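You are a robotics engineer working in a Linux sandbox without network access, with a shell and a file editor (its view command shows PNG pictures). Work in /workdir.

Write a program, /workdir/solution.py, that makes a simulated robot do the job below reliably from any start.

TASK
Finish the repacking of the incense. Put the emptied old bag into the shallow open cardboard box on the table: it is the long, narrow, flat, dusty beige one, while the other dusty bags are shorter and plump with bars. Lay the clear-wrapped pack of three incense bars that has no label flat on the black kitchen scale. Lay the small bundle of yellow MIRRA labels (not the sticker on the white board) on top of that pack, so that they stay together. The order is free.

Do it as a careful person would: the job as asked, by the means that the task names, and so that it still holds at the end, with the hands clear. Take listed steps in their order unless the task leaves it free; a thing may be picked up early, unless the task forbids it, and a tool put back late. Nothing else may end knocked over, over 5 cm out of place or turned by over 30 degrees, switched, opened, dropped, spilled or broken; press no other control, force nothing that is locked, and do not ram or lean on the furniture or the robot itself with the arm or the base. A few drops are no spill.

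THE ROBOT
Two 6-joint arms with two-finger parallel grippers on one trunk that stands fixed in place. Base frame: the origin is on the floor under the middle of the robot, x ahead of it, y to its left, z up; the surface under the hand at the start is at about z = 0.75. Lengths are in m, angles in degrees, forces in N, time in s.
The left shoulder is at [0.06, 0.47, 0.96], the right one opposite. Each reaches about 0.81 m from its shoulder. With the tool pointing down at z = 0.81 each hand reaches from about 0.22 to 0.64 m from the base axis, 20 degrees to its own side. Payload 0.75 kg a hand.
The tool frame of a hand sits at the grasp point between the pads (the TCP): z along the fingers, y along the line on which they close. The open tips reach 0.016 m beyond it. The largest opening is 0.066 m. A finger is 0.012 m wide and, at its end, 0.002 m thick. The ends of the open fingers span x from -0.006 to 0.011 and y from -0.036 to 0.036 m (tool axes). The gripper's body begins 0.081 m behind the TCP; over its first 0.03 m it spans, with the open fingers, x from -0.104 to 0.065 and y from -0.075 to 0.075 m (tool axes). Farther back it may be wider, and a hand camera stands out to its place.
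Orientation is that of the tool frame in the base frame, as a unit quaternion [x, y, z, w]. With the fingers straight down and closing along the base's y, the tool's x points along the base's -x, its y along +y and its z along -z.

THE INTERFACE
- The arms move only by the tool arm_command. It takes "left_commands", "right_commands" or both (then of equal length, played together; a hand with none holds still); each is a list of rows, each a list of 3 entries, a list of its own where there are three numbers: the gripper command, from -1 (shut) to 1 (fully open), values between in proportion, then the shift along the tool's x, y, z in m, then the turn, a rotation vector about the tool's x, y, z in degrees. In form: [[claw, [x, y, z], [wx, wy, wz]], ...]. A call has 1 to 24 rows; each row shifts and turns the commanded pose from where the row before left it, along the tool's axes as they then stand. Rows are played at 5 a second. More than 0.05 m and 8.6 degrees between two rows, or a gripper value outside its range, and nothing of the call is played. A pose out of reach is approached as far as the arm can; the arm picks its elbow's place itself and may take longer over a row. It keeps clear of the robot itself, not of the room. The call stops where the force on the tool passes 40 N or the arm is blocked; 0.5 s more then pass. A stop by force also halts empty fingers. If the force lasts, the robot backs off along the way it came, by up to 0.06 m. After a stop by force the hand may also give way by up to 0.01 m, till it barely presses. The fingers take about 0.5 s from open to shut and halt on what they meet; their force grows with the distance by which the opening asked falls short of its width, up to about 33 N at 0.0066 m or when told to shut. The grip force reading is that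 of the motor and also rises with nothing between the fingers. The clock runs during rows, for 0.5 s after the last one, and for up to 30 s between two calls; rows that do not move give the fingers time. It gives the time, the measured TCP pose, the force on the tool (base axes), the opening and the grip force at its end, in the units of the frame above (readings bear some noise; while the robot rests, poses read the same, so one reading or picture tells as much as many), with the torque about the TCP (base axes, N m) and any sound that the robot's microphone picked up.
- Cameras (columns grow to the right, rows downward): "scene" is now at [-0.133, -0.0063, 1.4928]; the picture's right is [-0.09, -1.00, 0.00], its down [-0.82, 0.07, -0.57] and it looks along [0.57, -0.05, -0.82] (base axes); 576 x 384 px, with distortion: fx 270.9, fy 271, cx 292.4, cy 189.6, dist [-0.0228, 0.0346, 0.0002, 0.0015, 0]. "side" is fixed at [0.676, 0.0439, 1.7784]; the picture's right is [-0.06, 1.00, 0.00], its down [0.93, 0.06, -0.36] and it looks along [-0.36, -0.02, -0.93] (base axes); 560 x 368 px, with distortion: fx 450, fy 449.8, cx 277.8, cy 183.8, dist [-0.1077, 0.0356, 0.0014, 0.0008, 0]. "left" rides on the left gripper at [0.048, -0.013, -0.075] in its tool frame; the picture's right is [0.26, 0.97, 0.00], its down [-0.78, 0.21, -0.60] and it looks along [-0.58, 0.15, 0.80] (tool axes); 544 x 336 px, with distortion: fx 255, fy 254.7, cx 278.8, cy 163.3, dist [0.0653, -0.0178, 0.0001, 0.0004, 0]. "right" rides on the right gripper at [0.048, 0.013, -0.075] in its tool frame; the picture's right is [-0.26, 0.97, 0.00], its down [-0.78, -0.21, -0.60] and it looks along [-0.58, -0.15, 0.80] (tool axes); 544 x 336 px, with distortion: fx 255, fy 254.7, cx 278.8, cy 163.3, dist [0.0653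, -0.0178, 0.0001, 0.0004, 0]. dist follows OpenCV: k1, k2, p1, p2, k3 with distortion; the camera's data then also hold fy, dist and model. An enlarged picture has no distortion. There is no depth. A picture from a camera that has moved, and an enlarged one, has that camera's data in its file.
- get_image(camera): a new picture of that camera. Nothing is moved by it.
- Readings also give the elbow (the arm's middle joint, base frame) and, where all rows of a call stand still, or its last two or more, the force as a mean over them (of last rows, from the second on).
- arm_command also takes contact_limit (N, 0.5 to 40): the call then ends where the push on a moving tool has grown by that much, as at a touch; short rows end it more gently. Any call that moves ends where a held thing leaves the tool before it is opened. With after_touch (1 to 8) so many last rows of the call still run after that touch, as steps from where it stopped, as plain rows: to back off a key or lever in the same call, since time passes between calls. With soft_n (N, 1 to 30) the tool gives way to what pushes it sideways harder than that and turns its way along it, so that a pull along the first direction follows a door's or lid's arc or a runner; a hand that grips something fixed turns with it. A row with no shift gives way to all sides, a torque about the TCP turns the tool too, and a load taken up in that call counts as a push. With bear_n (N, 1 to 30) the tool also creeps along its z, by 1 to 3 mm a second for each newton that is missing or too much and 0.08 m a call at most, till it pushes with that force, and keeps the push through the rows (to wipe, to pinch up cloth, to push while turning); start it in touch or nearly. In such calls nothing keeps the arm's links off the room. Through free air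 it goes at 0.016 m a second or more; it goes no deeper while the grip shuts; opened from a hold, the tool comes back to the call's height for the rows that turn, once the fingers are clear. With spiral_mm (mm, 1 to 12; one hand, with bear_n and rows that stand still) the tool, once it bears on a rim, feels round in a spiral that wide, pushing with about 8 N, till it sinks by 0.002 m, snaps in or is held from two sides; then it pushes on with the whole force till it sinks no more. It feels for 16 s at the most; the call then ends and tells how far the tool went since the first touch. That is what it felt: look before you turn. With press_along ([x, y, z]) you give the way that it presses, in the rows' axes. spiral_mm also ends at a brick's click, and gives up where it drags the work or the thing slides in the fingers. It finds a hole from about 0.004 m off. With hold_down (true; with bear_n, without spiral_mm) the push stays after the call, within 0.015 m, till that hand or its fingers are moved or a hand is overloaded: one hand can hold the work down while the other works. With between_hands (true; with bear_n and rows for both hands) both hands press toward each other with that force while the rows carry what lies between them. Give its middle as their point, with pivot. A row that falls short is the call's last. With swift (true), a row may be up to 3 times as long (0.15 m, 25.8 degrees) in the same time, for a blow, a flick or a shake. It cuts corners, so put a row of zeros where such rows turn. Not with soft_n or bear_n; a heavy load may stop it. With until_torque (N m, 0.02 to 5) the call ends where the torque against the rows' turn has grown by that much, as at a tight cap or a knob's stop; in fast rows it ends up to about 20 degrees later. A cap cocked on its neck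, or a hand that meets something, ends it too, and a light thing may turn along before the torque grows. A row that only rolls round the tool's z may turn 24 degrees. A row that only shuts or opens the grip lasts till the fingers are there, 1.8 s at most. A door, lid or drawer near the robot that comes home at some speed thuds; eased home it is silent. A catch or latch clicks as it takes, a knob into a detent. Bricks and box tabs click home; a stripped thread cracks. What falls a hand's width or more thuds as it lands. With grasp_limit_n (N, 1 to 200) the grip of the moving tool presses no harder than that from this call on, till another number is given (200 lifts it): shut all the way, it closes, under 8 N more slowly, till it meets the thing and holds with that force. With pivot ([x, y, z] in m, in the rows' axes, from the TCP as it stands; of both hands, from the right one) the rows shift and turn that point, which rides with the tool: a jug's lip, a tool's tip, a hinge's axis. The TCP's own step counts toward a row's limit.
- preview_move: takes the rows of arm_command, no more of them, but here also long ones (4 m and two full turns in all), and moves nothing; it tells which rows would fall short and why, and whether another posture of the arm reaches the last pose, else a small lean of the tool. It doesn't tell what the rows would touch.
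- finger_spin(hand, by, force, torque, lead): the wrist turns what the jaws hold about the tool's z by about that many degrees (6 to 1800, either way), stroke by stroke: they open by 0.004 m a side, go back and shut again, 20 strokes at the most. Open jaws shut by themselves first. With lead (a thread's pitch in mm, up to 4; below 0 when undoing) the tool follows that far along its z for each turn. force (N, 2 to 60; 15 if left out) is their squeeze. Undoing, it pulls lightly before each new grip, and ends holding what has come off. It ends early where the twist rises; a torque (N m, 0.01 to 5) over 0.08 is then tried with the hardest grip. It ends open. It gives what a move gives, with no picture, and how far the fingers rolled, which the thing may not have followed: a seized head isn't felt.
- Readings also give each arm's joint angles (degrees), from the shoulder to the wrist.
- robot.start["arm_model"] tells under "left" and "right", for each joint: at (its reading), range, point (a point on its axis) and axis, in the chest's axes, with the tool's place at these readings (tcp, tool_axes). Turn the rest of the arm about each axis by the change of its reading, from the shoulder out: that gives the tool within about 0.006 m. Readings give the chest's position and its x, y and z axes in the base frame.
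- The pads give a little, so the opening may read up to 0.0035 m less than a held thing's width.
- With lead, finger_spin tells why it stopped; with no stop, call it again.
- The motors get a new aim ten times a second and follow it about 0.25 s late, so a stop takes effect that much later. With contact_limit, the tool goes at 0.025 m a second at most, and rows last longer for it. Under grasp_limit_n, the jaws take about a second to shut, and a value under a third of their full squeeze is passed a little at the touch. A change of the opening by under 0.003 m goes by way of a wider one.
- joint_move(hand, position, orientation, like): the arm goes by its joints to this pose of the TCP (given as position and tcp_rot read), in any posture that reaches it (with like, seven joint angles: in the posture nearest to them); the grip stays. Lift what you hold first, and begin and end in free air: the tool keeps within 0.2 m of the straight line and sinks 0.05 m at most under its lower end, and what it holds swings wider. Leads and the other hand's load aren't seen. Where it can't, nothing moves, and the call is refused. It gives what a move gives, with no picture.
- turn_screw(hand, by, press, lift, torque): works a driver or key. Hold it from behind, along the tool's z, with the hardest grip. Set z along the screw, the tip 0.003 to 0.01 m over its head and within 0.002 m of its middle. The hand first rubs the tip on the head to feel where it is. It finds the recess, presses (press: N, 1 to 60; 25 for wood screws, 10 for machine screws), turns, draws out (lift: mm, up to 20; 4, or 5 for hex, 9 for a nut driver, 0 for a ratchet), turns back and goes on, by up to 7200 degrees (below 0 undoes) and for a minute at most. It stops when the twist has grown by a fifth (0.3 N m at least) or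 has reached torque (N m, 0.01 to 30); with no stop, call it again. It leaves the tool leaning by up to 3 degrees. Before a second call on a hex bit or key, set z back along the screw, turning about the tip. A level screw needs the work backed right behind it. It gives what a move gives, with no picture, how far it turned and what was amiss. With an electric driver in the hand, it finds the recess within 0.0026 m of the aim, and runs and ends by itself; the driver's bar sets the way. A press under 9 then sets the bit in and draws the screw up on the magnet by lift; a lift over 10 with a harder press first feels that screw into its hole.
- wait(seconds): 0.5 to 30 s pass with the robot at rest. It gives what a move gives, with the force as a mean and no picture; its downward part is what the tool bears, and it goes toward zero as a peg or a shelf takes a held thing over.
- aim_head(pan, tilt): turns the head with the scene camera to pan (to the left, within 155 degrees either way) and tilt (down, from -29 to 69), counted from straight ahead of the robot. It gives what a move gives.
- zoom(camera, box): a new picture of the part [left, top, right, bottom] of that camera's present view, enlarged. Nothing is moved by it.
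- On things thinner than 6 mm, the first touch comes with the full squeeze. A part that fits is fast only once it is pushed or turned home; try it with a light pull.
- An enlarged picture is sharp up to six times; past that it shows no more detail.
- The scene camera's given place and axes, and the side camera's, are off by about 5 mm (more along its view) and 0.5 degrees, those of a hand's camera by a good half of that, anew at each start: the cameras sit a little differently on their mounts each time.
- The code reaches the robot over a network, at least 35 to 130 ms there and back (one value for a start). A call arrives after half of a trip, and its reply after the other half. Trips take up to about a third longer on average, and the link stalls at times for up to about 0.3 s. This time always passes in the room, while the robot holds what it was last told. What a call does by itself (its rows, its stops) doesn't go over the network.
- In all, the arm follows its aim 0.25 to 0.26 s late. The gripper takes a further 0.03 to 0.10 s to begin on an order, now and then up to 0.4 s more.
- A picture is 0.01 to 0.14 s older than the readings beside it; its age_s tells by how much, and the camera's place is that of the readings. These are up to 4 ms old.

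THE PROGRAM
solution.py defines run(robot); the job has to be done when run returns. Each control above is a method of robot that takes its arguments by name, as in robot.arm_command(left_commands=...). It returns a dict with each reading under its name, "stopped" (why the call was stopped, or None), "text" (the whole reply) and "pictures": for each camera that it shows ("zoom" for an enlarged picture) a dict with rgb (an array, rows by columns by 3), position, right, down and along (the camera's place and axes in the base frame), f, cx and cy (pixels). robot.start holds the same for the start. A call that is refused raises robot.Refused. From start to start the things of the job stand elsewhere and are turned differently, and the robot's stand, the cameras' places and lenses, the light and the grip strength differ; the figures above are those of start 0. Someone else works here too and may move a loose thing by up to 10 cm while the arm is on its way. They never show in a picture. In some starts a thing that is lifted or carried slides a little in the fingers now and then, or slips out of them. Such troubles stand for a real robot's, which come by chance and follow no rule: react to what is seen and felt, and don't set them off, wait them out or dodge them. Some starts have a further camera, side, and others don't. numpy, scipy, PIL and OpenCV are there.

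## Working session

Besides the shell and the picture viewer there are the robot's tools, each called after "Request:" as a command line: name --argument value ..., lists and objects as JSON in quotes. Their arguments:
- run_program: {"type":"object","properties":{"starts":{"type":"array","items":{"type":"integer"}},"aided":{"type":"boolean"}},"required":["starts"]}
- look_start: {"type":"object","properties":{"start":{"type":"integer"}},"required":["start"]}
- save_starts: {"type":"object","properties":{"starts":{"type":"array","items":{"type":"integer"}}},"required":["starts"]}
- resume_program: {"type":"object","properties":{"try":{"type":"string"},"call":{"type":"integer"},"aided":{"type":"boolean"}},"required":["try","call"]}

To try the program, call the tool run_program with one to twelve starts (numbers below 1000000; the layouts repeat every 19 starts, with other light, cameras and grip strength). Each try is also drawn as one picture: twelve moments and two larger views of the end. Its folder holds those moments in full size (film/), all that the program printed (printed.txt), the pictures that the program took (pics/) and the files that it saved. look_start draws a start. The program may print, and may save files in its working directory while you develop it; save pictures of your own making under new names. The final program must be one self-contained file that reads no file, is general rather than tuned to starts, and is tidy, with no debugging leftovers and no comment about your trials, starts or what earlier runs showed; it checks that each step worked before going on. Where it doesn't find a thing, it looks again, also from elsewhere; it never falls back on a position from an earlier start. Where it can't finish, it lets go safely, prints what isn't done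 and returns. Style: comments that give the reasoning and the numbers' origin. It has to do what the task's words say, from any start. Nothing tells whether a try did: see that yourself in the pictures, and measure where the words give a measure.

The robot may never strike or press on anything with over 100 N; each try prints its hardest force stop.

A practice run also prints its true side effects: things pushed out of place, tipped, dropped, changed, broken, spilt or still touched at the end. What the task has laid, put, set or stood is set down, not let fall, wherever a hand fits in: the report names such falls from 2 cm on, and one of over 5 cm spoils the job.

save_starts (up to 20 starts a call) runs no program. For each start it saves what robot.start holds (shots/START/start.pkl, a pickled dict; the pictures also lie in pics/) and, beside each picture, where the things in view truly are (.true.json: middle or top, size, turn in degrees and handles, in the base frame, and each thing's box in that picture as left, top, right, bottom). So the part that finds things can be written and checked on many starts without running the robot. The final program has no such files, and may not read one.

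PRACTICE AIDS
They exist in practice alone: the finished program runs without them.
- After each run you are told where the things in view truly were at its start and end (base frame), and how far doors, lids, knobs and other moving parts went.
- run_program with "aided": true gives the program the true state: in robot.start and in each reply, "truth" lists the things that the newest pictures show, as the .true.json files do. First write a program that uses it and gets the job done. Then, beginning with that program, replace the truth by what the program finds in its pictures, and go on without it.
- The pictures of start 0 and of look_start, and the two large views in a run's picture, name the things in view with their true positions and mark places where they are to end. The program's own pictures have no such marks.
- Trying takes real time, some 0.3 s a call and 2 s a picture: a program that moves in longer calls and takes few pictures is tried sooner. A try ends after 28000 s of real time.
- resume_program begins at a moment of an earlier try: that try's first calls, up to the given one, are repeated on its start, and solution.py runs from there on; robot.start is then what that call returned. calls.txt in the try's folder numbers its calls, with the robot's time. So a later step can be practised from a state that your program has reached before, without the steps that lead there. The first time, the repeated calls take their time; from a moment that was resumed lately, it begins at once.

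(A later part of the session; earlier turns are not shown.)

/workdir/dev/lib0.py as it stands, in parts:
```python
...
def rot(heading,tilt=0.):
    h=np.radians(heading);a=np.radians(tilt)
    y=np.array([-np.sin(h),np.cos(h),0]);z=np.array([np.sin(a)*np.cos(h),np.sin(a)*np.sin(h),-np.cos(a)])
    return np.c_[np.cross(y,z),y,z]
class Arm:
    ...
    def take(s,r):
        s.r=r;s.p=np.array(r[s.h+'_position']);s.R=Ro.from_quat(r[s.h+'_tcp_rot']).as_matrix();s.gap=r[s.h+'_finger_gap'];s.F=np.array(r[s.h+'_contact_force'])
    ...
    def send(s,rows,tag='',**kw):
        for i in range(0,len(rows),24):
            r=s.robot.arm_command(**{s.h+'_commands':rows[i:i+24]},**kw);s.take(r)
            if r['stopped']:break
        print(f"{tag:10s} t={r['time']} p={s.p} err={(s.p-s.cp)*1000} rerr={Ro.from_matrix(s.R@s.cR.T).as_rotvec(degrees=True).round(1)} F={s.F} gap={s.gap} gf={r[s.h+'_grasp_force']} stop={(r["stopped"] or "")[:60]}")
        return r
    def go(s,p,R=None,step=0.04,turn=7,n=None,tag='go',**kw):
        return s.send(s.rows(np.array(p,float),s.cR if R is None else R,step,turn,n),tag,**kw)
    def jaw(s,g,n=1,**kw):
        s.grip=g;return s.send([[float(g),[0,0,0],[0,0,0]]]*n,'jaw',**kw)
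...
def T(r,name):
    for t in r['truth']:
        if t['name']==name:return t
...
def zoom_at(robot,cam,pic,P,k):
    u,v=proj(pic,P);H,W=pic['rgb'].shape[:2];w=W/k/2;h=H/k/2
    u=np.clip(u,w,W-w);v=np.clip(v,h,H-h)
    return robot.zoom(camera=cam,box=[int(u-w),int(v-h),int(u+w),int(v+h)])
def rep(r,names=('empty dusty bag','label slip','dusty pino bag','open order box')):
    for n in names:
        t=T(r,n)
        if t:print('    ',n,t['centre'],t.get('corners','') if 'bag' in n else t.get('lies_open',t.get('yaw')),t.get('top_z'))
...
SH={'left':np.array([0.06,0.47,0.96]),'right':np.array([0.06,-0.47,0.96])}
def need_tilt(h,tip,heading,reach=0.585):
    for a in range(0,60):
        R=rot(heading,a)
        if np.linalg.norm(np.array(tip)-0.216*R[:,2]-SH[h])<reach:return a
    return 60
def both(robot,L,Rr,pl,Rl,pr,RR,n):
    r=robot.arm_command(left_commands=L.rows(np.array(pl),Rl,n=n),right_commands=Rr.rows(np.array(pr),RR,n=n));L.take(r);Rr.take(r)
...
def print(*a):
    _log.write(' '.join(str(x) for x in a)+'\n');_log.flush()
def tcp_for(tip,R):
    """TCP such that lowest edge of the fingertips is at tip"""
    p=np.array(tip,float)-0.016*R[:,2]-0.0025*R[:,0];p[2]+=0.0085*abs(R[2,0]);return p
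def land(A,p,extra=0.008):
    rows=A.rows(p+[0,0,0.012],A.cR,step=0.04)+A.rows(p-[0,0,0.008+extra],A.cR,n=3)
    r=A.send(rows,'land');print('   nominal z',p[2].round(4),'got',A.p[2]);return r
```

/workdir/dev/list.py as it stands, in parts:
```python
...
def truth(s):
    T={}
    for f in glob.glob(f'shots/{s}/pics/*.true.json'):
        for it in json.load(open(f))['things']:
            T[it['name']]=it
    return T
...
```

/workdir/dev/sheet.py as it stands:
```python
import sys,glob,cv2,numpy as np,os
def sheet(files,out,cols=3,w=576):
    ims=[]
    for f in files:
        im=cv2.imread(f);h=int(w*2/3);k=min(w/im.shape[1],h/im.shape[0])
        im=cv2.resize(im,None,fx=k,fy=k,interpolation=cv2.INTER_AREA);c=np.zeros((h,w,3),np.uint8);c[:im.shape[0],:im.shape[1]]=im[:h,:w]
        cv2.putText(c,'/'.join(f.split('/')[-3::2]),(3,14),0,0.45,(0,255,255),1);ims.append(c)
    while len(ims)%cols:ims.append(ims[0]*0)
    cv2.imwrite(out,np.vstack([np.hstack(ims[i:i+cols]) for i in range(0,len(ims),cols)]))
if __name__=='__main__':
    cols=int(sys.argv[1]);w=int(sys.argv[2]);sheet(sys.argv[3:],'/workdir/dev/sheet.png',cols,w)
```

View /workdir/dev/sheet.png

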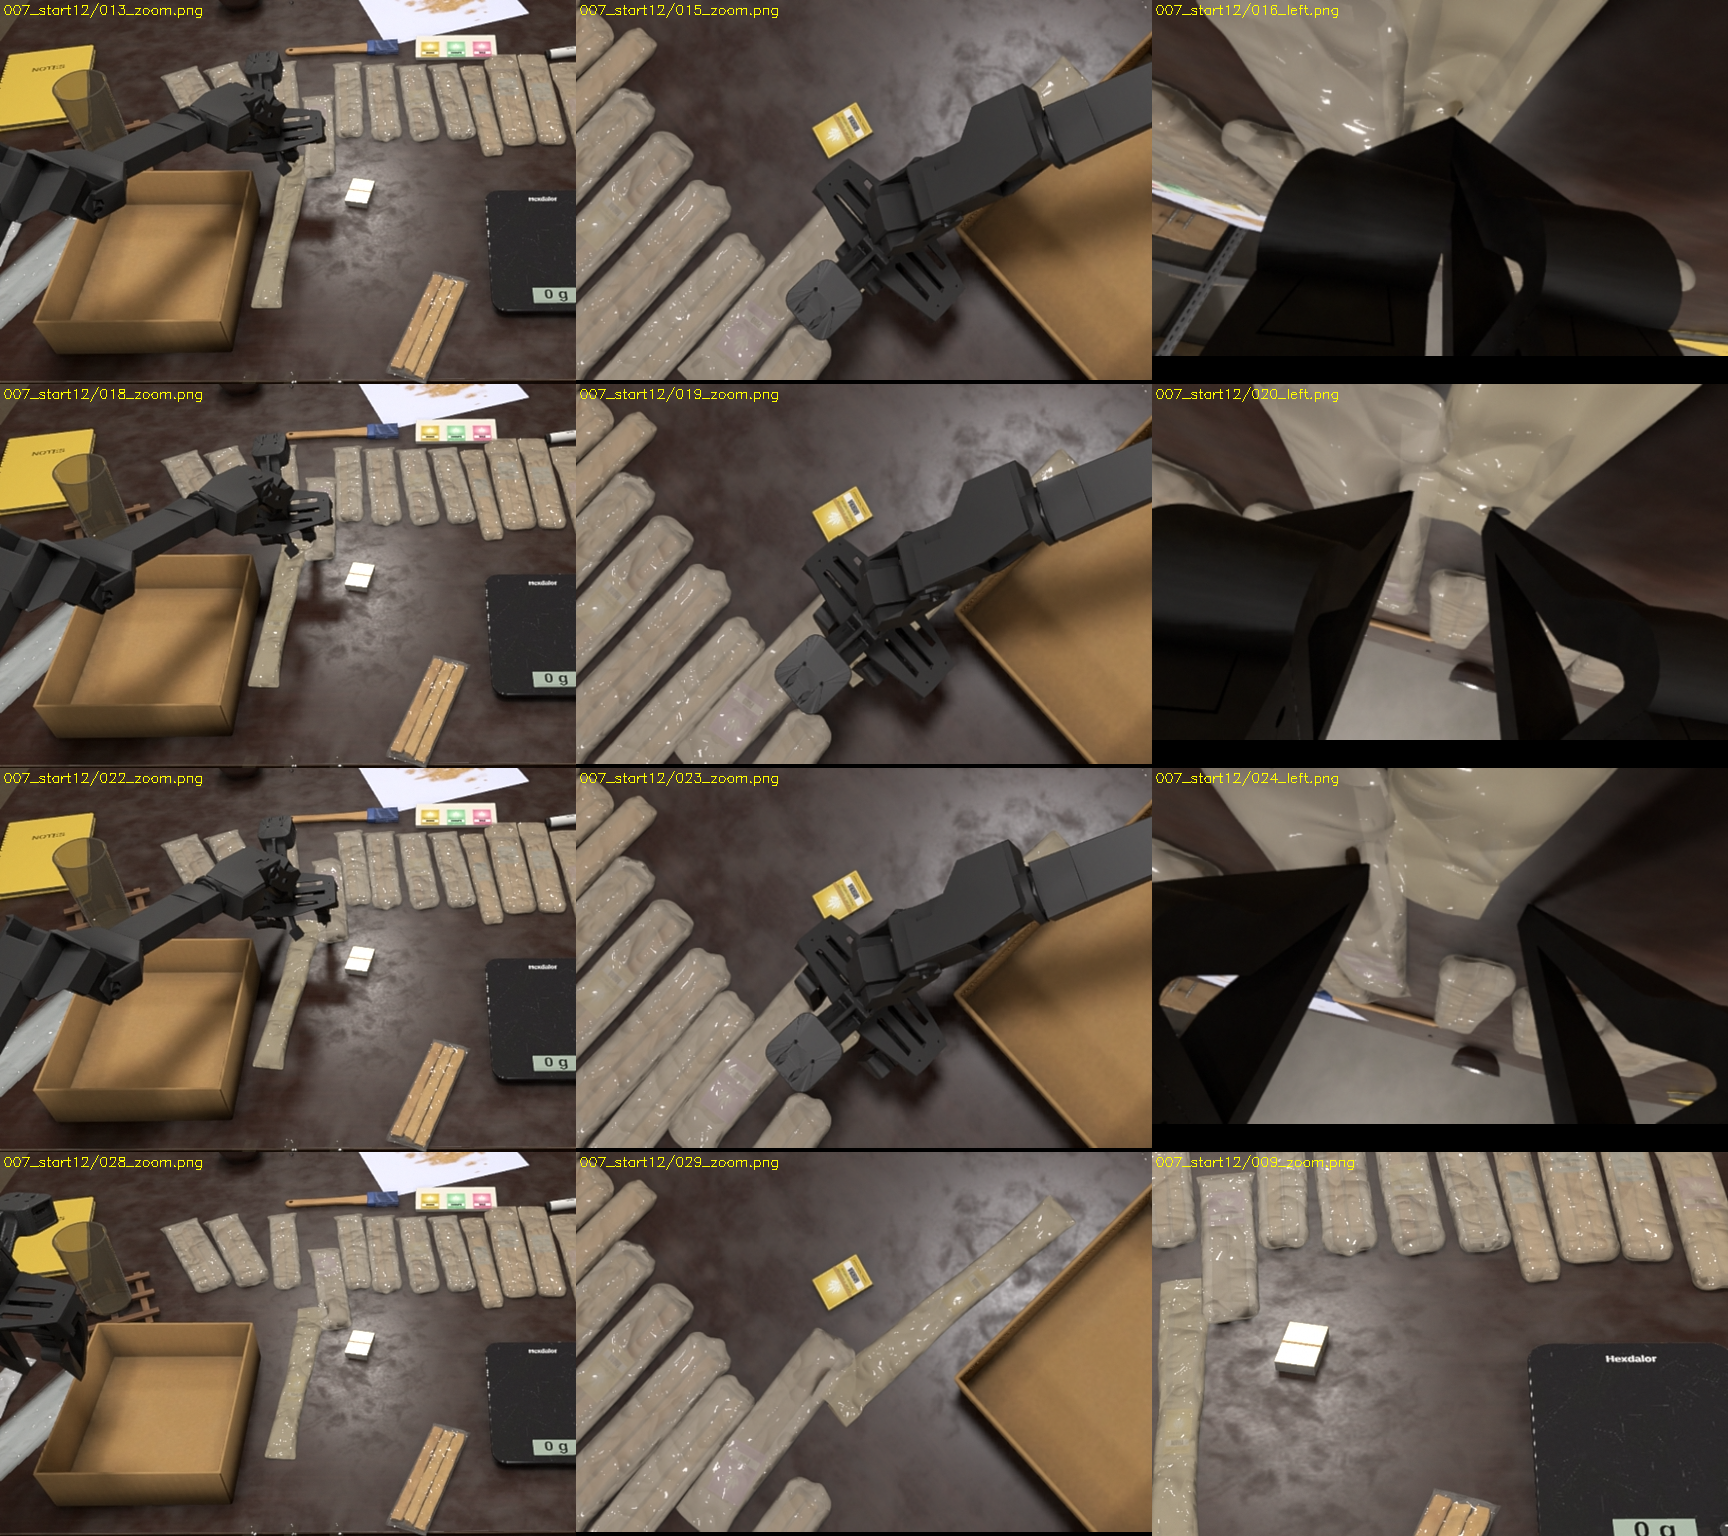

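```bash
cd /workdir; d=runs/007_start8/pics; python3 dev/sheet.py 3 520 $d/018_zoom.png $d/019_zoom.png $d/020_left.png $d/029_zoom.png $d/030_zoom.png $d/031_right.png $d/039_zoom.png $d/040_zoom.png $d/041_right.png
```

```text
(no output)
```

View /workdir/dev/sheet.png

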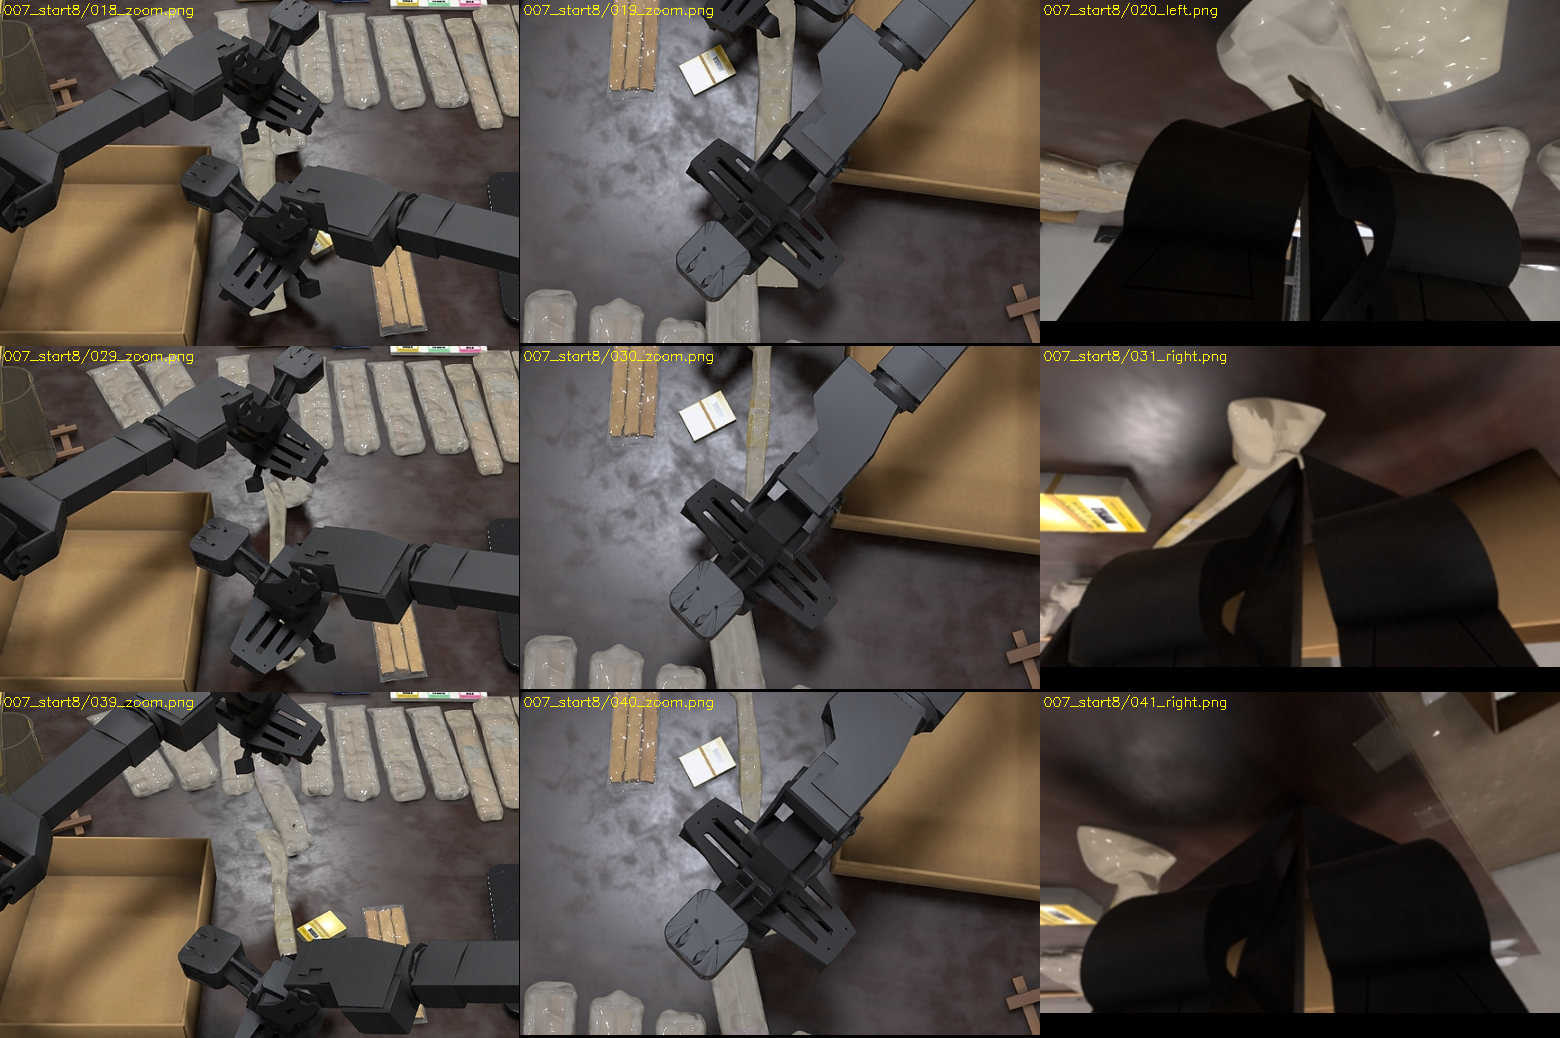

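```bash
cd /workdir; python3 - <<'E'
import json,glob
for f in sorted(glob.glob('shots/0/*.true.json')+glob.glob('shots/0/pics/*.true.json')):
    d=json.load(open(f));print(f)
    for t in (d if isinstance(d,list) else d.get('things',d)):print('  ',json.dumps(t)[:330])
E
python3 -c "
import json
for k,t in json.load(open('/workdir/runs/007_start9/truth.json')).items():print(json.dumps(t)[:300])"; cat runs/004_start0/printed.txt | tail -20 | cut -c1-400; cat runs/007_start15/printed.txt
```

```text
shots/0/pics/000_left.true.json
   {"name": "empty dusty bag", "centre": [0.504, 0.117, 0.756], "corners": [[0.654, 0.107, 0.753], [0.65, 0.154, 0.753], [0.351, 0.123, 0.752], [0.356, 0.081, 0.752]], "top_z": 0.765, "box": [222, 35, 269, 202]}
   {"name": "order box", "top": [0.418, 0.276, 0.756], "size": [0.206, 0.246], "yaw": -89.0}
   {"name": "unlabelled incense pack", "centre": [0.353, -0.04, 0.756], "size": [0.049, 0.166, 0.012], "yaw": 58.0, "tilt": 0, "foot_top_z": [0.75, 0.762], "box": [80, -14, 176, 64]}
   {"name": "kitchen scale pan", "top": [0.468, -0.25, 0.768], "size": [0.146, 0.14], "yaw": -90.0}
   {"name": "bundle of mirra labels", "centre": [0.555, -0.006, 0.755], "size": [0.034, 0.048, 0.011], "yaw": 30.0, "tilt": 0, "foot_top_z": [0.75, 0.761], "box": [171, 139, 183, 153]}
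   {"name": "open order box", "centre": [0.418, 0.276, 0.787], "size": [0.22, 0.26, 0.07], "yaw": -89.0, "tilt": 1, "foot_top_z": [0.75, 0.825], "box": [263, -9, 524, 216]}
   {"name": "label slip", "centre": [0.479, 0.115, 0.751], "corners": [[0.504, 0.107, 0.751], [0.502, 0.128, 0.751], [0.455, 0.124, 0.751], [0.456, 0.103, 0.751]], "top_z": 0.751, "own_corners": [[0.455, 0.124, 0.751], [0.456, 0.103, 0.751], [0.504, 0.107, 0.751], [0.502, 0.128, 0.751]], "lies_open": 1.0, "box": [237, 108, 253, 137
   {"name": "kitchen scale tare button", "centre": [0.364, -0.305, 0.769], "handles": [[0.364, -0.305, 0.771]], "moves": "slides", "axis": [0.0, 0.0, -1.0], "now": -0.0, "shut_open": [0.0, 0.002]}
   {"name": "kitchen scale", "centre": [0.45, -0.25, 0.759], "size": [0.17, 0.22, 0.018], "yaw": -90.0, "tilt": 0, "foot_top_z": [0.75, 0.768], "box": [-15, -16, 45, 99]}
   {"name": "packing tape roll", "centre": [0.387, -0.421, 0.774], "size": [0.095, 0.094, 0.048], "yaw": -90.0, "tilt": 0, "foot_top_z": [0.75, 0.798]}
shots/0/pics/000_right.true.json
   {"name": "empty dusty bag", "centre": [0.504, 0.117, 0.756], "corners": [[0.654, 0.107, 0.753], [0.65, 0.154, 0.753], [0.351, 0.123, 0.752], [0.356, 0.081, 0.752]], "top_z": 0.765, "box": [433, 33, 469, 78]}
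   {"name": "order box", "top": [0.418, 0.276, 0.756], "size": [0.206, 0.246], "yaw": -89.0}
   {"name": "unlabelled incense pack", "centre": [0.353, -0.04, 0.756], "size": [0.049, 0.166, 0.012], "yaw": 58.0, "tilt": 0, "foot_top_z": [0.75, 0.762], "box": [303, -10, 391, 121]}
   {"name": "kitchen scale pan", "top": [0.468, -0.25, 0.768], "size": [0.146, 0.14], "yaw": -90.0}
   {"name": "bundle of mirra labels", "centre": [0.555, -0.006, 0.755], "size": [0.034, 0.048, 0.011], "yaw": 30.0, "tilt": 0, "foot_top_z": [0.75, 0.761], "box": [354, 156, 389, 183]}
   {"name": "open order box", "centre": [0.418, 0.276, 0.787], "size": [0.22, 0.26, 0.07], "yaw": -89.0, "tilt": 1, "foot_top_z": [0.75, 0.825], "box": [492, -17, 573, 173]}
   {"name": "label slip", "centre": [0.479, 0.115, 0.751], "corners": [[0.504, 0.107, 0.751], [0.502, 0.128, 0.751], [0.455, 0.124, 0.751], [0.456, 0.103, 0.751]], "top_z": 0.751, "own_corners": [[0.455, 0.124, 0.751], [0.456, 0.103, 0.751], [0.504, 0.107, 0.751], [0.502, 0.128, 0.751]], "lies_open": 1.0}
   {"name": "kitchen scale tare button", "centre": [0.364, -0.305, 0.769], "handles": [[0.364, -0.305, 0.771]], "moves": "slides", "axis": [0.0, 0.0, -1.0], "now": -0.0, "shut_open": [0.0, 0.002], "box": [170, 110, 181, 121]}
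   {"name": "kitchen scale", "centre": [0.45, -0.25, 0.759], "size": [0.17, 0.22, 0.018], "yaw": -90.0, "tilt": 0, "foot_top_z": [0.75, 0.768], "box": [156, 82, 286, 202]}
   {"name": "packing tape roll", "centre": [0.387, -0.421, 0.774], "size": [0.095, 0.094, 0.048], "yaw": -90.0, "tilt": 0, "foot_top_z": [0.75, 0.798], "box": [76, 111, 154, 170]}
shots/0/pics/000_scene.true.json
   {"name": "empty dusty bag", "centre": [0.504, 0.117, 0.756], "corners": [[0.654, 0.107, 0.753], [0.65, 0.154, 0.753], [0.351, 0.123, 0.752], [0.356, 0.081, 0.752]], "top_z": 0.765, "box": [236, 136, 252, 200]}
   {"name": "order box", "top": [0.418, 0.276, 0.756], "size": [0.206, 0.246], "yaw": -89.0}
   {"name": "unlabelled incense pack", "centre": [0.353, -0.04, 0.756], "size": [0.049, 0.166, 0.012], "yaw": 58.0, "tilt": 0, "foot_top_z": [0.75, 0.762], "box": [271, 177, 310, 220]}
   {"name": "kitchen scale pan", "top": [0.468, -0.25, 0.768], "size": [0.146, 0.14], "yaw": -90.0}
   {"name": "bundle of mirra labels", "centre": [0.555, -0.006, 0.755], "size": [0.034, 0.048, 0.011], "yaw": 30.0, "tilt": 0, "foot_top_z": [0.75, 0.761], "box": [270, 146, 285, 159]}
   {"name": "open order box", "centre": [0.418, 0.276, 0.787], "size": [0.22, 0.26, 0.07], "yaw": -89.0, "tilt": 1, "foot_top_z": [0.75, 0.825], "box": [145, 144, 230, 225]}
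   {"name": "label slip", "centre": [0.479, 0.115, 0.751], "corners": [[0.504, 0.107, 0.751], [0.502, 0.128, 0.751], [0.455, 0.124, 0.751], [0.456, 0.103, 0.751]], "top_z": 0.751, "own_corners": [[0.455, 0.124, 0.751], [0.456, 0.103, 0.751], [0.504, 0.107, 0.751], [0.502, 0.128, 0.751]], "lies_open": 1.0, "box": [241, 166, 248, 177
   {"name": "kitchen scale tare button", "centre": [0.364, -0.305, 0.769], "handles": [[0.364, -0.305, 0.771]], "moves": "slides", "axis": [0.0, 0.0, -1.0], "now": -0.0, "shut_open": [0.0, 0.002], "box": [368, 185, 373, 190]}
   {"name": "kitchen scale", "centre": [0.45, -0.25, 0.759], "size": [0.17, 0.22, 0.018], "yaw": -90.0, "tilt": 0, "foot_top_z": [0.75, 0.768], "box": [321, 145, 380, 196]}
   {"name": "packing tape roll", "centre": [0.387, -0.421, 0.774], "size": [0.095, 0.094, 0.048], "yaw": -90.0, "tilt": 0, "foot_top_z": [0.75, 0.798], "box": [387, 163, 421, 194]}
shots/0/pics/000_side.true.json
   {"name": "empty dusty bag", "centre": [0.504, 0.117, 0.756], "corners": [[0.654, 0.107, 0.753], [0.65, 0.154, 0.753], [0.351, 0.123, 0.752], [0.356, 0.081, 0.752]], "top_z": 0.765, "box": [303, 218, 331, 350]}
   {"name": "order box", "top": [0.418, 0.276, 0.756], "size": [0.206, 0.246], "yaw": -89.0}
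   {"name": "unlabelled incense pack", "centre": [0.353, -0.04, 0.756], "size": [0.049, 0.166, 0.012], "yaw": 58.0, "tilt": 0, "foot_top_z": [0.75, 0.762], "box": [222, 181, 281, 247]}
   {"name": "kitchen scale pan", "top": [0.468, -0.25, 0.768], "size": [0.146, 0.14], "yaw": -90.0}
   {"name": "bundle of mirra labels", "centre": [0.555, -0.006, 0.755], "size": [0.034, 0.048, 0.011], "yaw": 30.0, "tilt": 0, "foot_top_z": [0.75, 0.761], "box": [247, 288, 273, 313]}
   {"name": "open order box", "centre": [0.418, 0.276, 0.787], "size": [0.22, 0.26, 0.07], "yaw": -89.0, "tilt": 1, "foot_top_z": [0.75, 0.825], "box": [338, 186, 446, 307]}
   {"name": "label slip", "centre": [0.479, 0.115, 0.751], "corners": [[0.504, 0.107, 0.751], [0.502, 0.128, 0.751], [0.455, 0.124, 0.751], [0.456, 0.103, 0.751]], "top_z": 0.751, "own_corners": [[0.455, 0.124, 0.751], [0.456, 0.103, 0.751], [0.504, 0.107, 0.751], [0.502, 0.128, 0.751]], "lies_open": 1.0, "box": [310, 260, 320, 282
   {"name": "kitchen scale tare button", "centre": [0.364, -0.305, 0.769], "handles": [[0.364, -0.305, 0.771]], "moves": "slides", "axis": [0.0, 0.0, -1.0], "now": -0.0, "shut_open": [0.0, 0.002], "box": [137, 205, 144, 213]}
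   {"name": "kitchen scale", "centre": [0.45, -0.25, 0.759], "size": [0.17, 0.22, 0.018], "yaw": -90.0, "tilt": 0, "foot_top_z": [0.75, 0.768], "box": [115, 200, 200, 296]}
   {"name": "packing tape roll", "centre": [0.387, -0.421, 0.774], "size": [0.095, 0.094, 0.048], "yaw": -90.0, "tilt": 0, "foot_top_z": [0.75, 0.798], "box": [68, 192, 114, 236]}
{"name": "empty dusty bag", "centre": [0.504, 0.066, 0.756], "corners": [[0.654, 0.057, 0.753], [0.65, 0.104, 0.753], [0.351, 0.073, 0.752], [0.356, 0.031, 0.752]], "top_z": 0.765}
{"name": "order box", "top": [0.418, 0.226, 0.756], "size": [0.206, 0.246], "yaw": -89.0}
{"name": "unlabelled incense pack", "centre": [0.375, -0.096, 0.756], "size": [0.049, 0.166, 0.012], "yaw": -2.0, "tilt": 0, "foot_top_z": [0.75, 0.762]}
{"name": "kitchen scale pan", "top": [0.468, -0.3, 0.768], "size": [0.146, 0.14], "yaw": -90.0}
{"name": "bundle of mirra labels", "centre": [0.622, -0.085, 0.755], "size": [0.034, 0.048, 0.011], "yaw": -9.0, "tilt": 0, "foot_top_z": [0.75, 0.761]}
{"name": "packing tape roll", "centre": [0.387, -0.471, 0.774], "size": [0.095, 0.094, 0.048], "yaw": -90.0, "tilt": 0, "foot_top_z": [0.75, 0.798]}
{"name": "kitchen scale tare button", "centre": [0.364, -0.355, 0.769], "handles": [[0.364, -0.355, 0.771]], "moves": "slides", "axis": [0.0, 0.0, -1.0], "now": -0.0, "shut_open": [0.0, 0.002]}
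{"name": "new cellophane bag", "centre": [0.399, 0.427, 0.755], "corners": [[0.528, 0.403, 0.755], [0.293, 0.513, 0.755], [0.265, 0.454, 0.755], [0.5, 0.344, 0.755]], "top_z": 0.756}
{"name": "sealed bundle of cellophane bags", "centre": [0.404, 0.421, 0.752], "corners": [[0.547, 0.387, 0.753], [0.294, 0.518, 0.753], [0.262, 0.456, 0.753], [0.514, 0.324, 0.752]], "top_z": 0.753, "own_corners": [[0.294, 0.518, 0.753], [0.262, 0.456, 0.753], [0.514, 0.324, 0.752], [0.547, 0.387, 0
{"name": "crumpled empty bag", "centre": [0.398, 0.552, 0.762], "corners": [[0.514, 0.517, 0.765], [0.517, 0.578, 0.768], [0.277, 0.588, 0.757], [0.275, 0.525, 0.768]], "top_z": 0.775}
{"name": "kitchen scale", "centre": [0.45, -0.3, 0.759], "size": [0.17, 0.22, 0.018], "yaw": -90.0, "tilt": 0, "foot_top_z": [0.75, 0.768]}
{"name": "open order box", "centre": [0.418, 0.226, 0.787], "size": [0.22, 0.26, 0.07], "yaw": -89.0, "tilt": 1, "foot_top_z": [0.75, 0.825]}
{"name": "mobile phone", "centre": [0.525, -0.565, 0.754], "size": [0.073, 0.152, 0.009], "yaw": -82.0, "tilt": 0, "foot_top_z": [0.75, 0.759]}
{"name": "dark brown glass tumbler", "centre": [0.66, 0.375, 0.825], "size": [0.076, 0.074, 0.125], "yaw": -90.0, "tilt": 0, "foot_top_z": [0.762, 0.887]}
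still      t=26.5 p=[0.5051 0.1121 0.7663] err=[ 1.1 -2.9 31.3] rerr=[-0.4  0.1 -0. ] F=[-10.    8.6   0.5] gap=0.0578 gf=0.0 stop=None []
jaw        t=28.4 p=[0.5054 0.1113 0.7662] err=[ 1.4 -3.7 31.2] rerr=[-0.7 -0.1 -0. ] F=[ 8.3 -6.2  0.4] gap=0.0016 gf=32.9 stop=None []
go         t=30.1 p=[0.5006 0.1152 0.7966] err=[ -4.8   3.9 -19.6] rerr=[0.4 1.3 0. ] F=[-2.8  1.8 -8.4] gap=0.0016 gf=32.7 stop=None []
{'name': 'empty dusty bag', 'centre': [0.502, 0.101, 0.781], 'corners': [[0.638, 0.108, 0.751], [0.634, 0.153, 0.754], [0.36, 0.063, 0.778], [0.381, 0.026, 0.782]], 'top_z': 0.809} [0.475, 0.106, 0.793]
go         t=31.6 p=[0.5003 0.1156 0.8468] err=[ -5.1   4.3 -19.4] rerr=[0.5 1.5 0. ] F=[-2.7  1.3 -8.1] gap=0.0016 gf=33.3 stop=None []
{'name': 'empty dusty bag', 'centre': [0.488, 0.104, 0.819], 'corners': [[0.591, 0.119, 0.763], [0.589, 0.159, 0.76], [0.361, 0.063, 0.83], [0.382, 0.026, 0.835]], 'top_z': 0.859} [0.475, 0.107, 0.843]
go         t=33.1 p=[0.5013 0.1146 0.8979] err=[ -4.1   3.3 -18.3] rerr=[0.5 1.5 0. ] F=[-2.1  1.  -8.5] gap=0.0016 gf=32.0 stop=None []
{'name': 'empty dusty bag', 'centre': [0.486, 0.102, 0.867], 'corners': [[0.579, 0.114, 0.8], [0.578, 0.154, 0.802], [0.362, 0.064, 0.881], [0.383, 0.027, 0.886]], 'top_z': 0.91} [0.476, 0.107, 0.894]
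go         t=36.1 p=[0.4173 0.2763 0.9434] err=[-0.7  0.3 -6.6] rerr=[-0.6  0.5  0. ] F=[14.5 -9.1  1.3] gap=0.0016 gf=33.2 stop=None []
{'name': 'empty dusty bag', 'centre': [0.399, 0.266, 0.915], 'corners': [[0.496, 0.214, 0.848], [0.285, 0.337, 0.93], [0.275, 0.295, 0.935], [0.465, 0.182, 0.847]], 'top_z': 0.954} [0.397, 0.288, 0.939]
go         t=37.8 p=[0.4201 0.2772 0.8876] err=[2.1 1.2 7.6] rerr=[-1.5 -1.2 -0.1] F=[ 4.  -1.1  5.5] gap=0.0016 gf=33.1 stop=None []
{'name': 'empty dusty bag', 'centre': [0.395, 0.26, 0.863], 'corners': [[0.467, 0.191, 0.8], [0.288, 0.335, 0.87], [0.278, 0.294, 0.875], [0.454, 0.165, 0.824]], 'top_z': 0.898} [0.4, 0.287, 0.882]
go         t=39.3 p=[0.4228 0.2755 0.8378] err=[ 4.8 -0.5  7.8] rerr=[-1.5 -1.2  0. ] F=[ 3.3 -1.1  5.2] gap=0.0016 gf=33.7 stop=None []
{'name': 'empty dusty bag', 'centre': [0.395, 0.257, 0.826], 'corners': [[0.463, 0.186, 0.795], [0.29, 0.334, 0.823], [0.28, 0.293, 0.828], [0.452, 0.161, 0.822]], 'top_z': 0.848} [0.403, 0.286, 0.833]
go         t=40.8 p=[0.4228 0.2737 0.787 ] err=[ 4.8 -2.3  7. ] rerr=[-1.5 -1.2 -0.1] F=[ 2.8 -2.4  5.4] gap=0.0016 gf=32.5 stop=None []
{'name': 'empty dusty bag', 'centre': [0.399, 0.257, 0.793], 'corners': [[0.476, 0.181, 0.797], [0.301, 0.342, 0.807], [0.29, 0.302, 0.816], [0.45, 0.16, 0.822]], 'top_z': 0.827} [0.403, 0.284, 0.782]
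jaw        t=42.4 p=[0.4211 0.2744 0.7847] err=[ 3.1 -1.6  4.7] rerr=[-1.3 -0.9 -0.1] F=[-3.9  2.5  3.4] gap=0.0422 gf=0.0 stop=None []
go         t=44.4 p=[0.4162 0.2778 0.9398] err=[ -1.8   1.8 -10.2] rerr=[-0.4  1.2 -0.2] F=[-2.2 -0.4 -8.1] gap=0.0422 gf=0.0 stop=None []
go         t=46.4 p=[0.2819 0.4551 1.089 ] err=[  1.9   5.1 -11. ] rerr=[-1.4  0.2 -0.7] F=[-0.5 -1.  -9. ] gap=0.0422 gf=0.1 stop=None []
{'name': 'empty dusty bag', 'centre': [0.399, 0.258, 0.789], 'corners': [[0.473, 0.177, 0.799], [0.312, 0.358, 0.759], [0.289, 0.323, 0.765], [0.448, 0.156, 0.817]], 'top_z': 0.828} [0.402, 0.282, 0.782]
```

```bash
cd /workdir; cat dev/list.py; python3 dev/list.py | cut -c1-200
```

```text
import json,glob,pickle,sys
def truth(s):
    T={}
    for f in glob.glob(f'shots/{s}/pics/*.true.json'):
        for it in json.load(open(f))['things']:
            T[it['name']]=it
    return T
if __name__=='__main__':
  names={}
  for s in (map(int,sys.argv[1:]) if len(sys.argv)>1 else range(19)):
    T=truth(s); names.update(T)
    st=pickle.load(open(f'shots/{s}/start.pkl','rb'))
    def g(n):
        t=T.get(n)
        return (t['centre'][:2],t.get('yaw')) if t else None
    print(s,'side' in st['pictures'],'lab',g('bundle of mirra labels'),'pack',g('unlabelled incense pack'),'bag',g('empty dusty bag'),'box',g('open order box'),'scale',g('kitchen scale'))
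  for k,v in names.items(): print({a:b for a,b in v.items() if a not in('box','own_corners')})
0 True lab ([0.555, -0.006], 30.0) pack ([0.353, -0.04], 58.0) bag ([0.504, 0.117], None) box ([0.418, 0.276], -89.0) scale ([0.45, -0.25], -90.0)
1 True lab ([0.474, 0.001], 24.0) pack ([0.436, -0.121], 84.0) bag ([0.504, 0.066], None) box ([0.418, 0.226], -89.0) scale ([0.45, -0.3], -90.0)
2 True lab ([0.502, 0.008], -103.0) pack ([0.474, -0.092], -91.0) bag ([0.504, 0.067], None) box ([0.418, 0.226], -89.0) scale ([0.45, -0.3], -90.0)
3 True lab ([0.52, -0.014], -54.0) pack ([0.358, -0.106], 160.0) bag ([0.504, 0.067], None) box ([0.418, 0.226], -89.0) scale ([0.45, -0.3], -90.0)
4 True lab ([0.513, -0.093], 91.0) pack ([0.351, -0.067], 65.0) bag ([0.504, 0.066], None) box ([0.418, 0.226], -89.0) scale ([0.45, -0.3], -90.0)
5 True lab ([0.626, -0.117], -89.0) pack ([0.36, -0.135], 94.0) bag ([0.504, 0.066], None) box ([0.418, 0.226], -89.0) scale ([0.45, -0.3], -90.0)
6 True lab ([0.561, -0.073], -55.0) pack ([0.384, -0.078], 66.0) bag ([0.504, 0.066], None) box ([0.418, 0.226], -89.0) scale ([0.45, -0.3], -90.0)
7 True lab ([0.545, -0.071], 111.0) pack ([0.403, -0.077], -54.0) bag ([0.504, 0.066], None) box ([0.418, 0.226], -89.0) scale ([0.45, -0.3], -90.0)
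8 True lab ([0.46, 0.035], -143.0) pack ([0.417, -0.047], 97.0) bag ([0.504, 0.116], None) box ([0.418, 0.276], -89.0) scale ([0.45, -0.25], -90.0)
9 True lab ([0.622, -0.085], -9.0) pack ([0.375, -0.096], -2.0) bag ([0.504, 0.066], None) box ([0.418, 0.226], -89.0) scale ([0.45, -0.3], -90.0)
10 True lab ([0.544, -0.059], -165.0) pack ([0.394, -0.082], -29.0) bag ([0.504, 0.067], None) box ([0.418, 0.226], -89.0) scale ([0.45, -0.3], -90.0)
11 True lab ([0.457, -0.076], 95.0) pack ([0.404, -0.146], 92.0) bag ([0.504, 0.067], None) box ([0.418, 0.226], -89.0) scale ([0.45, -0.3], -90.0)
12 True lab ([0.617, 0.122], -101.0) pack ([0.379, 0.015], 69.0) bag ([0.554, 0.216], None) box ([0.468, 0.376], -89.0) scale ([0.5, -0.15], -90.0)
13 True lab ([0.59, -0.117], -73.0) pack ([0.361, -0.134], -84.0) bag ([0.504, 0.066], None) box ([0.418, 0.226], -89.0) scale ([0.45, -0.3], -90.0)
14 True lab ([0.584, -0.116], 140.0) pack ([0.45, -0.063], 171.0) bag ([0.504, 0.066], None) box ([0.418, 0.226], -89.0) scale ([0.45, -0.3], -90.0)
15 True lab ([0.638, -0.105], -2.0) pack ([0.454, -0.057], -38.0) bag ([0.554, 0.116], None) box ([0.456, 0.272], -92.0) scale ([0.5, -0.25], -90.0)
16 True lab ([0.63, -0.118], -166.0) pack ([0.437, -0.093], -106.0) bag ([0.554, 0.066], None) box ([0.468, 0.226], -89.0) scale ([0.5, -0.3], -90.0)
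17 True lab ([0.626, -0.227], -9.0) pack ([0.373, -0.108], 0.0) bag ([0.504, 0.066], None) box ([0.418, 0.226], -89.0) scale ([0.45, -0.3], -90.0)
18 True lab ([0.619, -0.182], 106.0) pack ([0.35, -0.104], 110.0) bag ([0.504, 0.067], None) box ([0.418, 0.226], -89.0) scale ([0.45, -0.3], -90.0)
{'name': 'empty dusty bag', 'centre': [0.504, 0.067, 0.756], 'corners': [[0.654, 0.057, 0.753], [0.65, 0.104, 0.753], [0.351, 0.073, 0.752], [0.356, 0.031, 0.752]], 'top_z': 0.765}
{'name': 'order box', 'top': [0.418, 0.226, 0.756], 'size': [0.206, 0.246], 'yaw': -89.0}
{'name': 'unlabelled incense pack', 'centre': [0.35, -0.104, 0.756], 'size': [0.049, 0.166, 0.012], 'yaw': 110.0, 'tilt': 0, 'foot_top_z': [0.75, 0.762]}
{'name': 'kitchen scale pan', 'top': [0.468, -0.3, 0.768], 'size': [0.146, 0.14], 'yaw': -90.0}
{'name': 'bundle of mirra labels', 'centre': [0.619, -0.182, 0.755], 'size': [0.034, 0.048, 0.011], 'yaw': 106.0, 'tilt': 0, 'foot_top_z': [0.75, 0.761]}
{'name': 'open order box', 'centre': [0.418, 0.226, 0.787], 'size': [0.22, 0.26, 0.07], 'yaw': -89.0, 'tilt': 1, 'foot_top_z': [0.75, 0.825]}
{'name': 'label slip', 'centre': [0.479, 0.065, 0.751], 'corners': [[0.504, 0.057, 0.751], [0.502, 0.078, 0.751], [0.455, 0.074, 0.751], [0.456, 0.053, 0.751]], 'top_z': 0.751, 'lies_open': 1.0}
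{'name': 'kitchen scale tare button', 'centre': [0.364, -0.355, 0.769], 'handles': [[0.364, -0.355, 0.771]], 'moves': 'slides', 'axis': [0.0, 0.0, -1.0], 'now': -0.0, 'shut_open': [0.0, 0.002]}
{'name': 'kitchen scale', 'centre': [0.45, -0.3, 0.759], 'size': [0.17, 0.22, 0.018], 'yaw': -90.0, 'tilt': 0, 'foot_top_z': [0.75, 0.768]}
{'name': 'packing tape roll', 'centre': [0.387, -0.471, 0.774], 'size': [0.095, 0.094, 0.048], 'yaw': -90.0, 'tilt': 0, 'foot_top_z': [0.75, 0.798]}
{'name': 'sealed bundle of cellophane bags', 'centre': [0.404, 0.421, 0.752], 'corners': [[0.547, 0.387, 0.753], [0.294, 0.518, 0.753], [0.261, 0.456, 0.753], [0.514, 0.325, 0.752]], 'top_z': 0.753, '
{'name': 'new cellophane bag', 'centre': [0.399, 0.427, 0.755], 'corners': [[0.528, 0.403, 0.755], [0.293, 0.513, 0.755], [0.265, 0.454, 0.755], [0.5, 0.344, 0.755]], 'top_z': 0.756}
{'name': 'pino incense bar', 'centre': [0.695, 0.04, 0.756], 'size': [0.015, 0.165, 0.012], 'yaw': -82.0, 'tilt': 0, 'foot_top_z': [0.75, 0.762]}
{'name': 'dusty pino bag', 'centre': [0.705, 0.049, 0.757], 'corners': [[0.81, 0.035, 0.751], [0.803, 0.091, 0.752], [0.598, 0.054, 0.756], [0.606, 0.016, 0.757]], 'top_z': 0.768}
{'name': 'crumpled empty bag', 'centre': [0.459, 0.482, 0.757], 'corners': [[0.544, 0.492, 0.758], [0.375, 0.511, 0.753], [0.37, 0.474, 0.756], [0.539, 0.451, 0.756]], 'top_z': 0.766}
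{'name': 'dark brown glass tumbler', 'centre': [0.66, 0.425, 0.825], 'size': [0.076, 0.074, 0.125], 'yaw': -90.0, 'tilt': 0, 'foot_top_z': [0.762, 0.887]}
{'name': 'tape strip', 'centre': [0.3, 0.086, 0.75], 'size': [0.016, 0.024, 0.0], 'yaw': -96.0, 'tilt': 0, 'foot_top_z': [0.75, 0.751]}
{'name': 'wide copal incense bar', 'centre': [0.743, -0.224, 0.756], 'size': [0.018, 0.165, 0.011], 'yaw': -83.0, 'tilt': 0, 'foot_top_z': [0.75, 0.761]}
```

```bash
cd /workdir; cat > dev/e5.py <<'E'
def rad(h,p):
    d=np.array(p)-SH[h];return np.degrees(np.arctan2(d[1],d[0]))
def pinch(A,p,g=-1,**kw):
    rows=A.rows(p+[0,0,0.012],A.cR,step=0.05)+A.rows(p-[0,0,0.013],A.cR,n=2)+A.rows(A.cp,A.cR,n=1)+A.rows(p+[0,0,0.004],A.cR,n=1)
    A.send(rows,'land');print('   nominal z',p[2].round(4),'got',A.p[2])
    A.jaw(g,1,**kw)
def run(robot):
    L=Arm(robot,'left');Rr=Arm(robot,'right')
    sc=robot.start['pictures']['scene'];sd=robot.start['pictures']['side'];tr=robot.start
    lab=T(tr,'bundle of mirra labels')['centre']
    V={(0.626,-0.117):'Ax',(0.561,-0.073):'Aup',(0.545,-0.071):'P1',(0.622,-0.085):'P2',(0.544,-0.059):'P3',(0.457,-0.076):'S8',
       (0.59,-0.117):'S4',(0.626,-0.227):'S14',(0.619,-0.182):'Afwd'}[tuple(lab[:2])]
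    print(V)
    c=np.array(T(tr,'empty dusty bag')['centre']);c[2]=0.75
    hook=c+[0.10,-0.01,0]
    def look(tag,h='left'):
        print(tag)
        r=zoom_at(robot,'scene',sc,hook-[0.05,0,0],3);rep(r,['empty dusty bag','dusty pino bag'])
        r=zoom_at(robot,'side',sd,hook,2.5);rep(r,['dusty pino bag','open order box']);robot.get_image(camera=h)
    gr=c+[-0.128,-0.012,0];hr=40
    ar=need_tilt('right',gr,hr,0.59);RR=rot(hr,ar);pr=tcp_for(gr,RR);print('right',ar)
    L.grip=-1;Rr.grip=0.75
    both(robot,L,Rr,[0.50,0.27,0.97],rot(-30,20),pr+[0,0,0.06],RR,9)
    pinch(Rr,pr);look('pinched','right')
    if V[0]=='A':
        Rr.go(Rr.cp+[0,0,0.035],n=1)
        Rr.go(Rr.cp+[-0.14,-0.01,0],n=4)
        r=zoom_at(robot,'side',sd,hook-[0.05,0,0],2.5);rep(r);t=T(r,'dusty pino bag')
        cs=np.array(t['corners']);o=np.argsort(cs[:,0]);ne=cs[o[:2]].mean(0);fe=cs[o[2:]].mean(0);d=(fe-ne)/np.linalg.norm(fe-ne)
        gl=ne+0.085*d;gl[2]=0.75;hl=np.degrees(np.arctan2(d[1],d[0]))-15
        al=need_tilt('left',gl,hl,0.594);Rl=rot(hl,al);pl=tcp_for(gl,Rl);print('left',gl,hl,al)
        L.grip=1;L.go(pl+[0,0,0.08],Rl,step=0.05,turn=8);pinch(L,pl);look('held')
        D={'Ax':[[-0.02,0,0]]*4,'Aup':[[0.03,0.03,0.07],[-0.01,0.02,0.03],[-0.01,0.02,0.03],[-0.01,0.02,0.03]],'Afwd':[[0.04,0.01,0.0],[0.04,0.01,0.0],[-0.06,0.03,0.0],[-0.06,0.03,0]]}[V]
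    else:
        D=[[-0.025,0,0]]*5
        if V[0]=='S':
            gl=c+[0.072,0.005,0];hl=-20;L.grip=0.6
        else:
            gl=c+{'P1':[0.135,-0.028,0.013],'P2':[0.088,-0.028,0],'P3':[0.112,-0.036,0.0]}[V];hl=rad('left',gl);L.grip=0.2 if V=='P3' else -1
        al=need_tilt('left',gl,hl,0.592);Rl=rot(hl,al);pl=tcp_for(gl,Rl);print('left',gl,hl,al)
        L.go(pl+[0,0,0.09],Rl,step=0.05,turn=8)
        if V=='P1':land(L,pl,0.022)
        elif V=='P2':land(L,pl,0.012)
        elif V=='P3':pinch(L,pl)
        else:pinch(L,pl,int(V[1:])/33-1)
        look('held')
        Rr.go(Rr.cp+[0,0,0.03],n=1)
    for d in D:
        Rr.go(Rr.cp+d,step=0.015,tag='pull');L.take(Rr.r);print('    L',L.p,L.F,L.gap);look('pull')
E
cat dev/lib0.py dev/e5.py > solution.py
```

```text
(no output)
```

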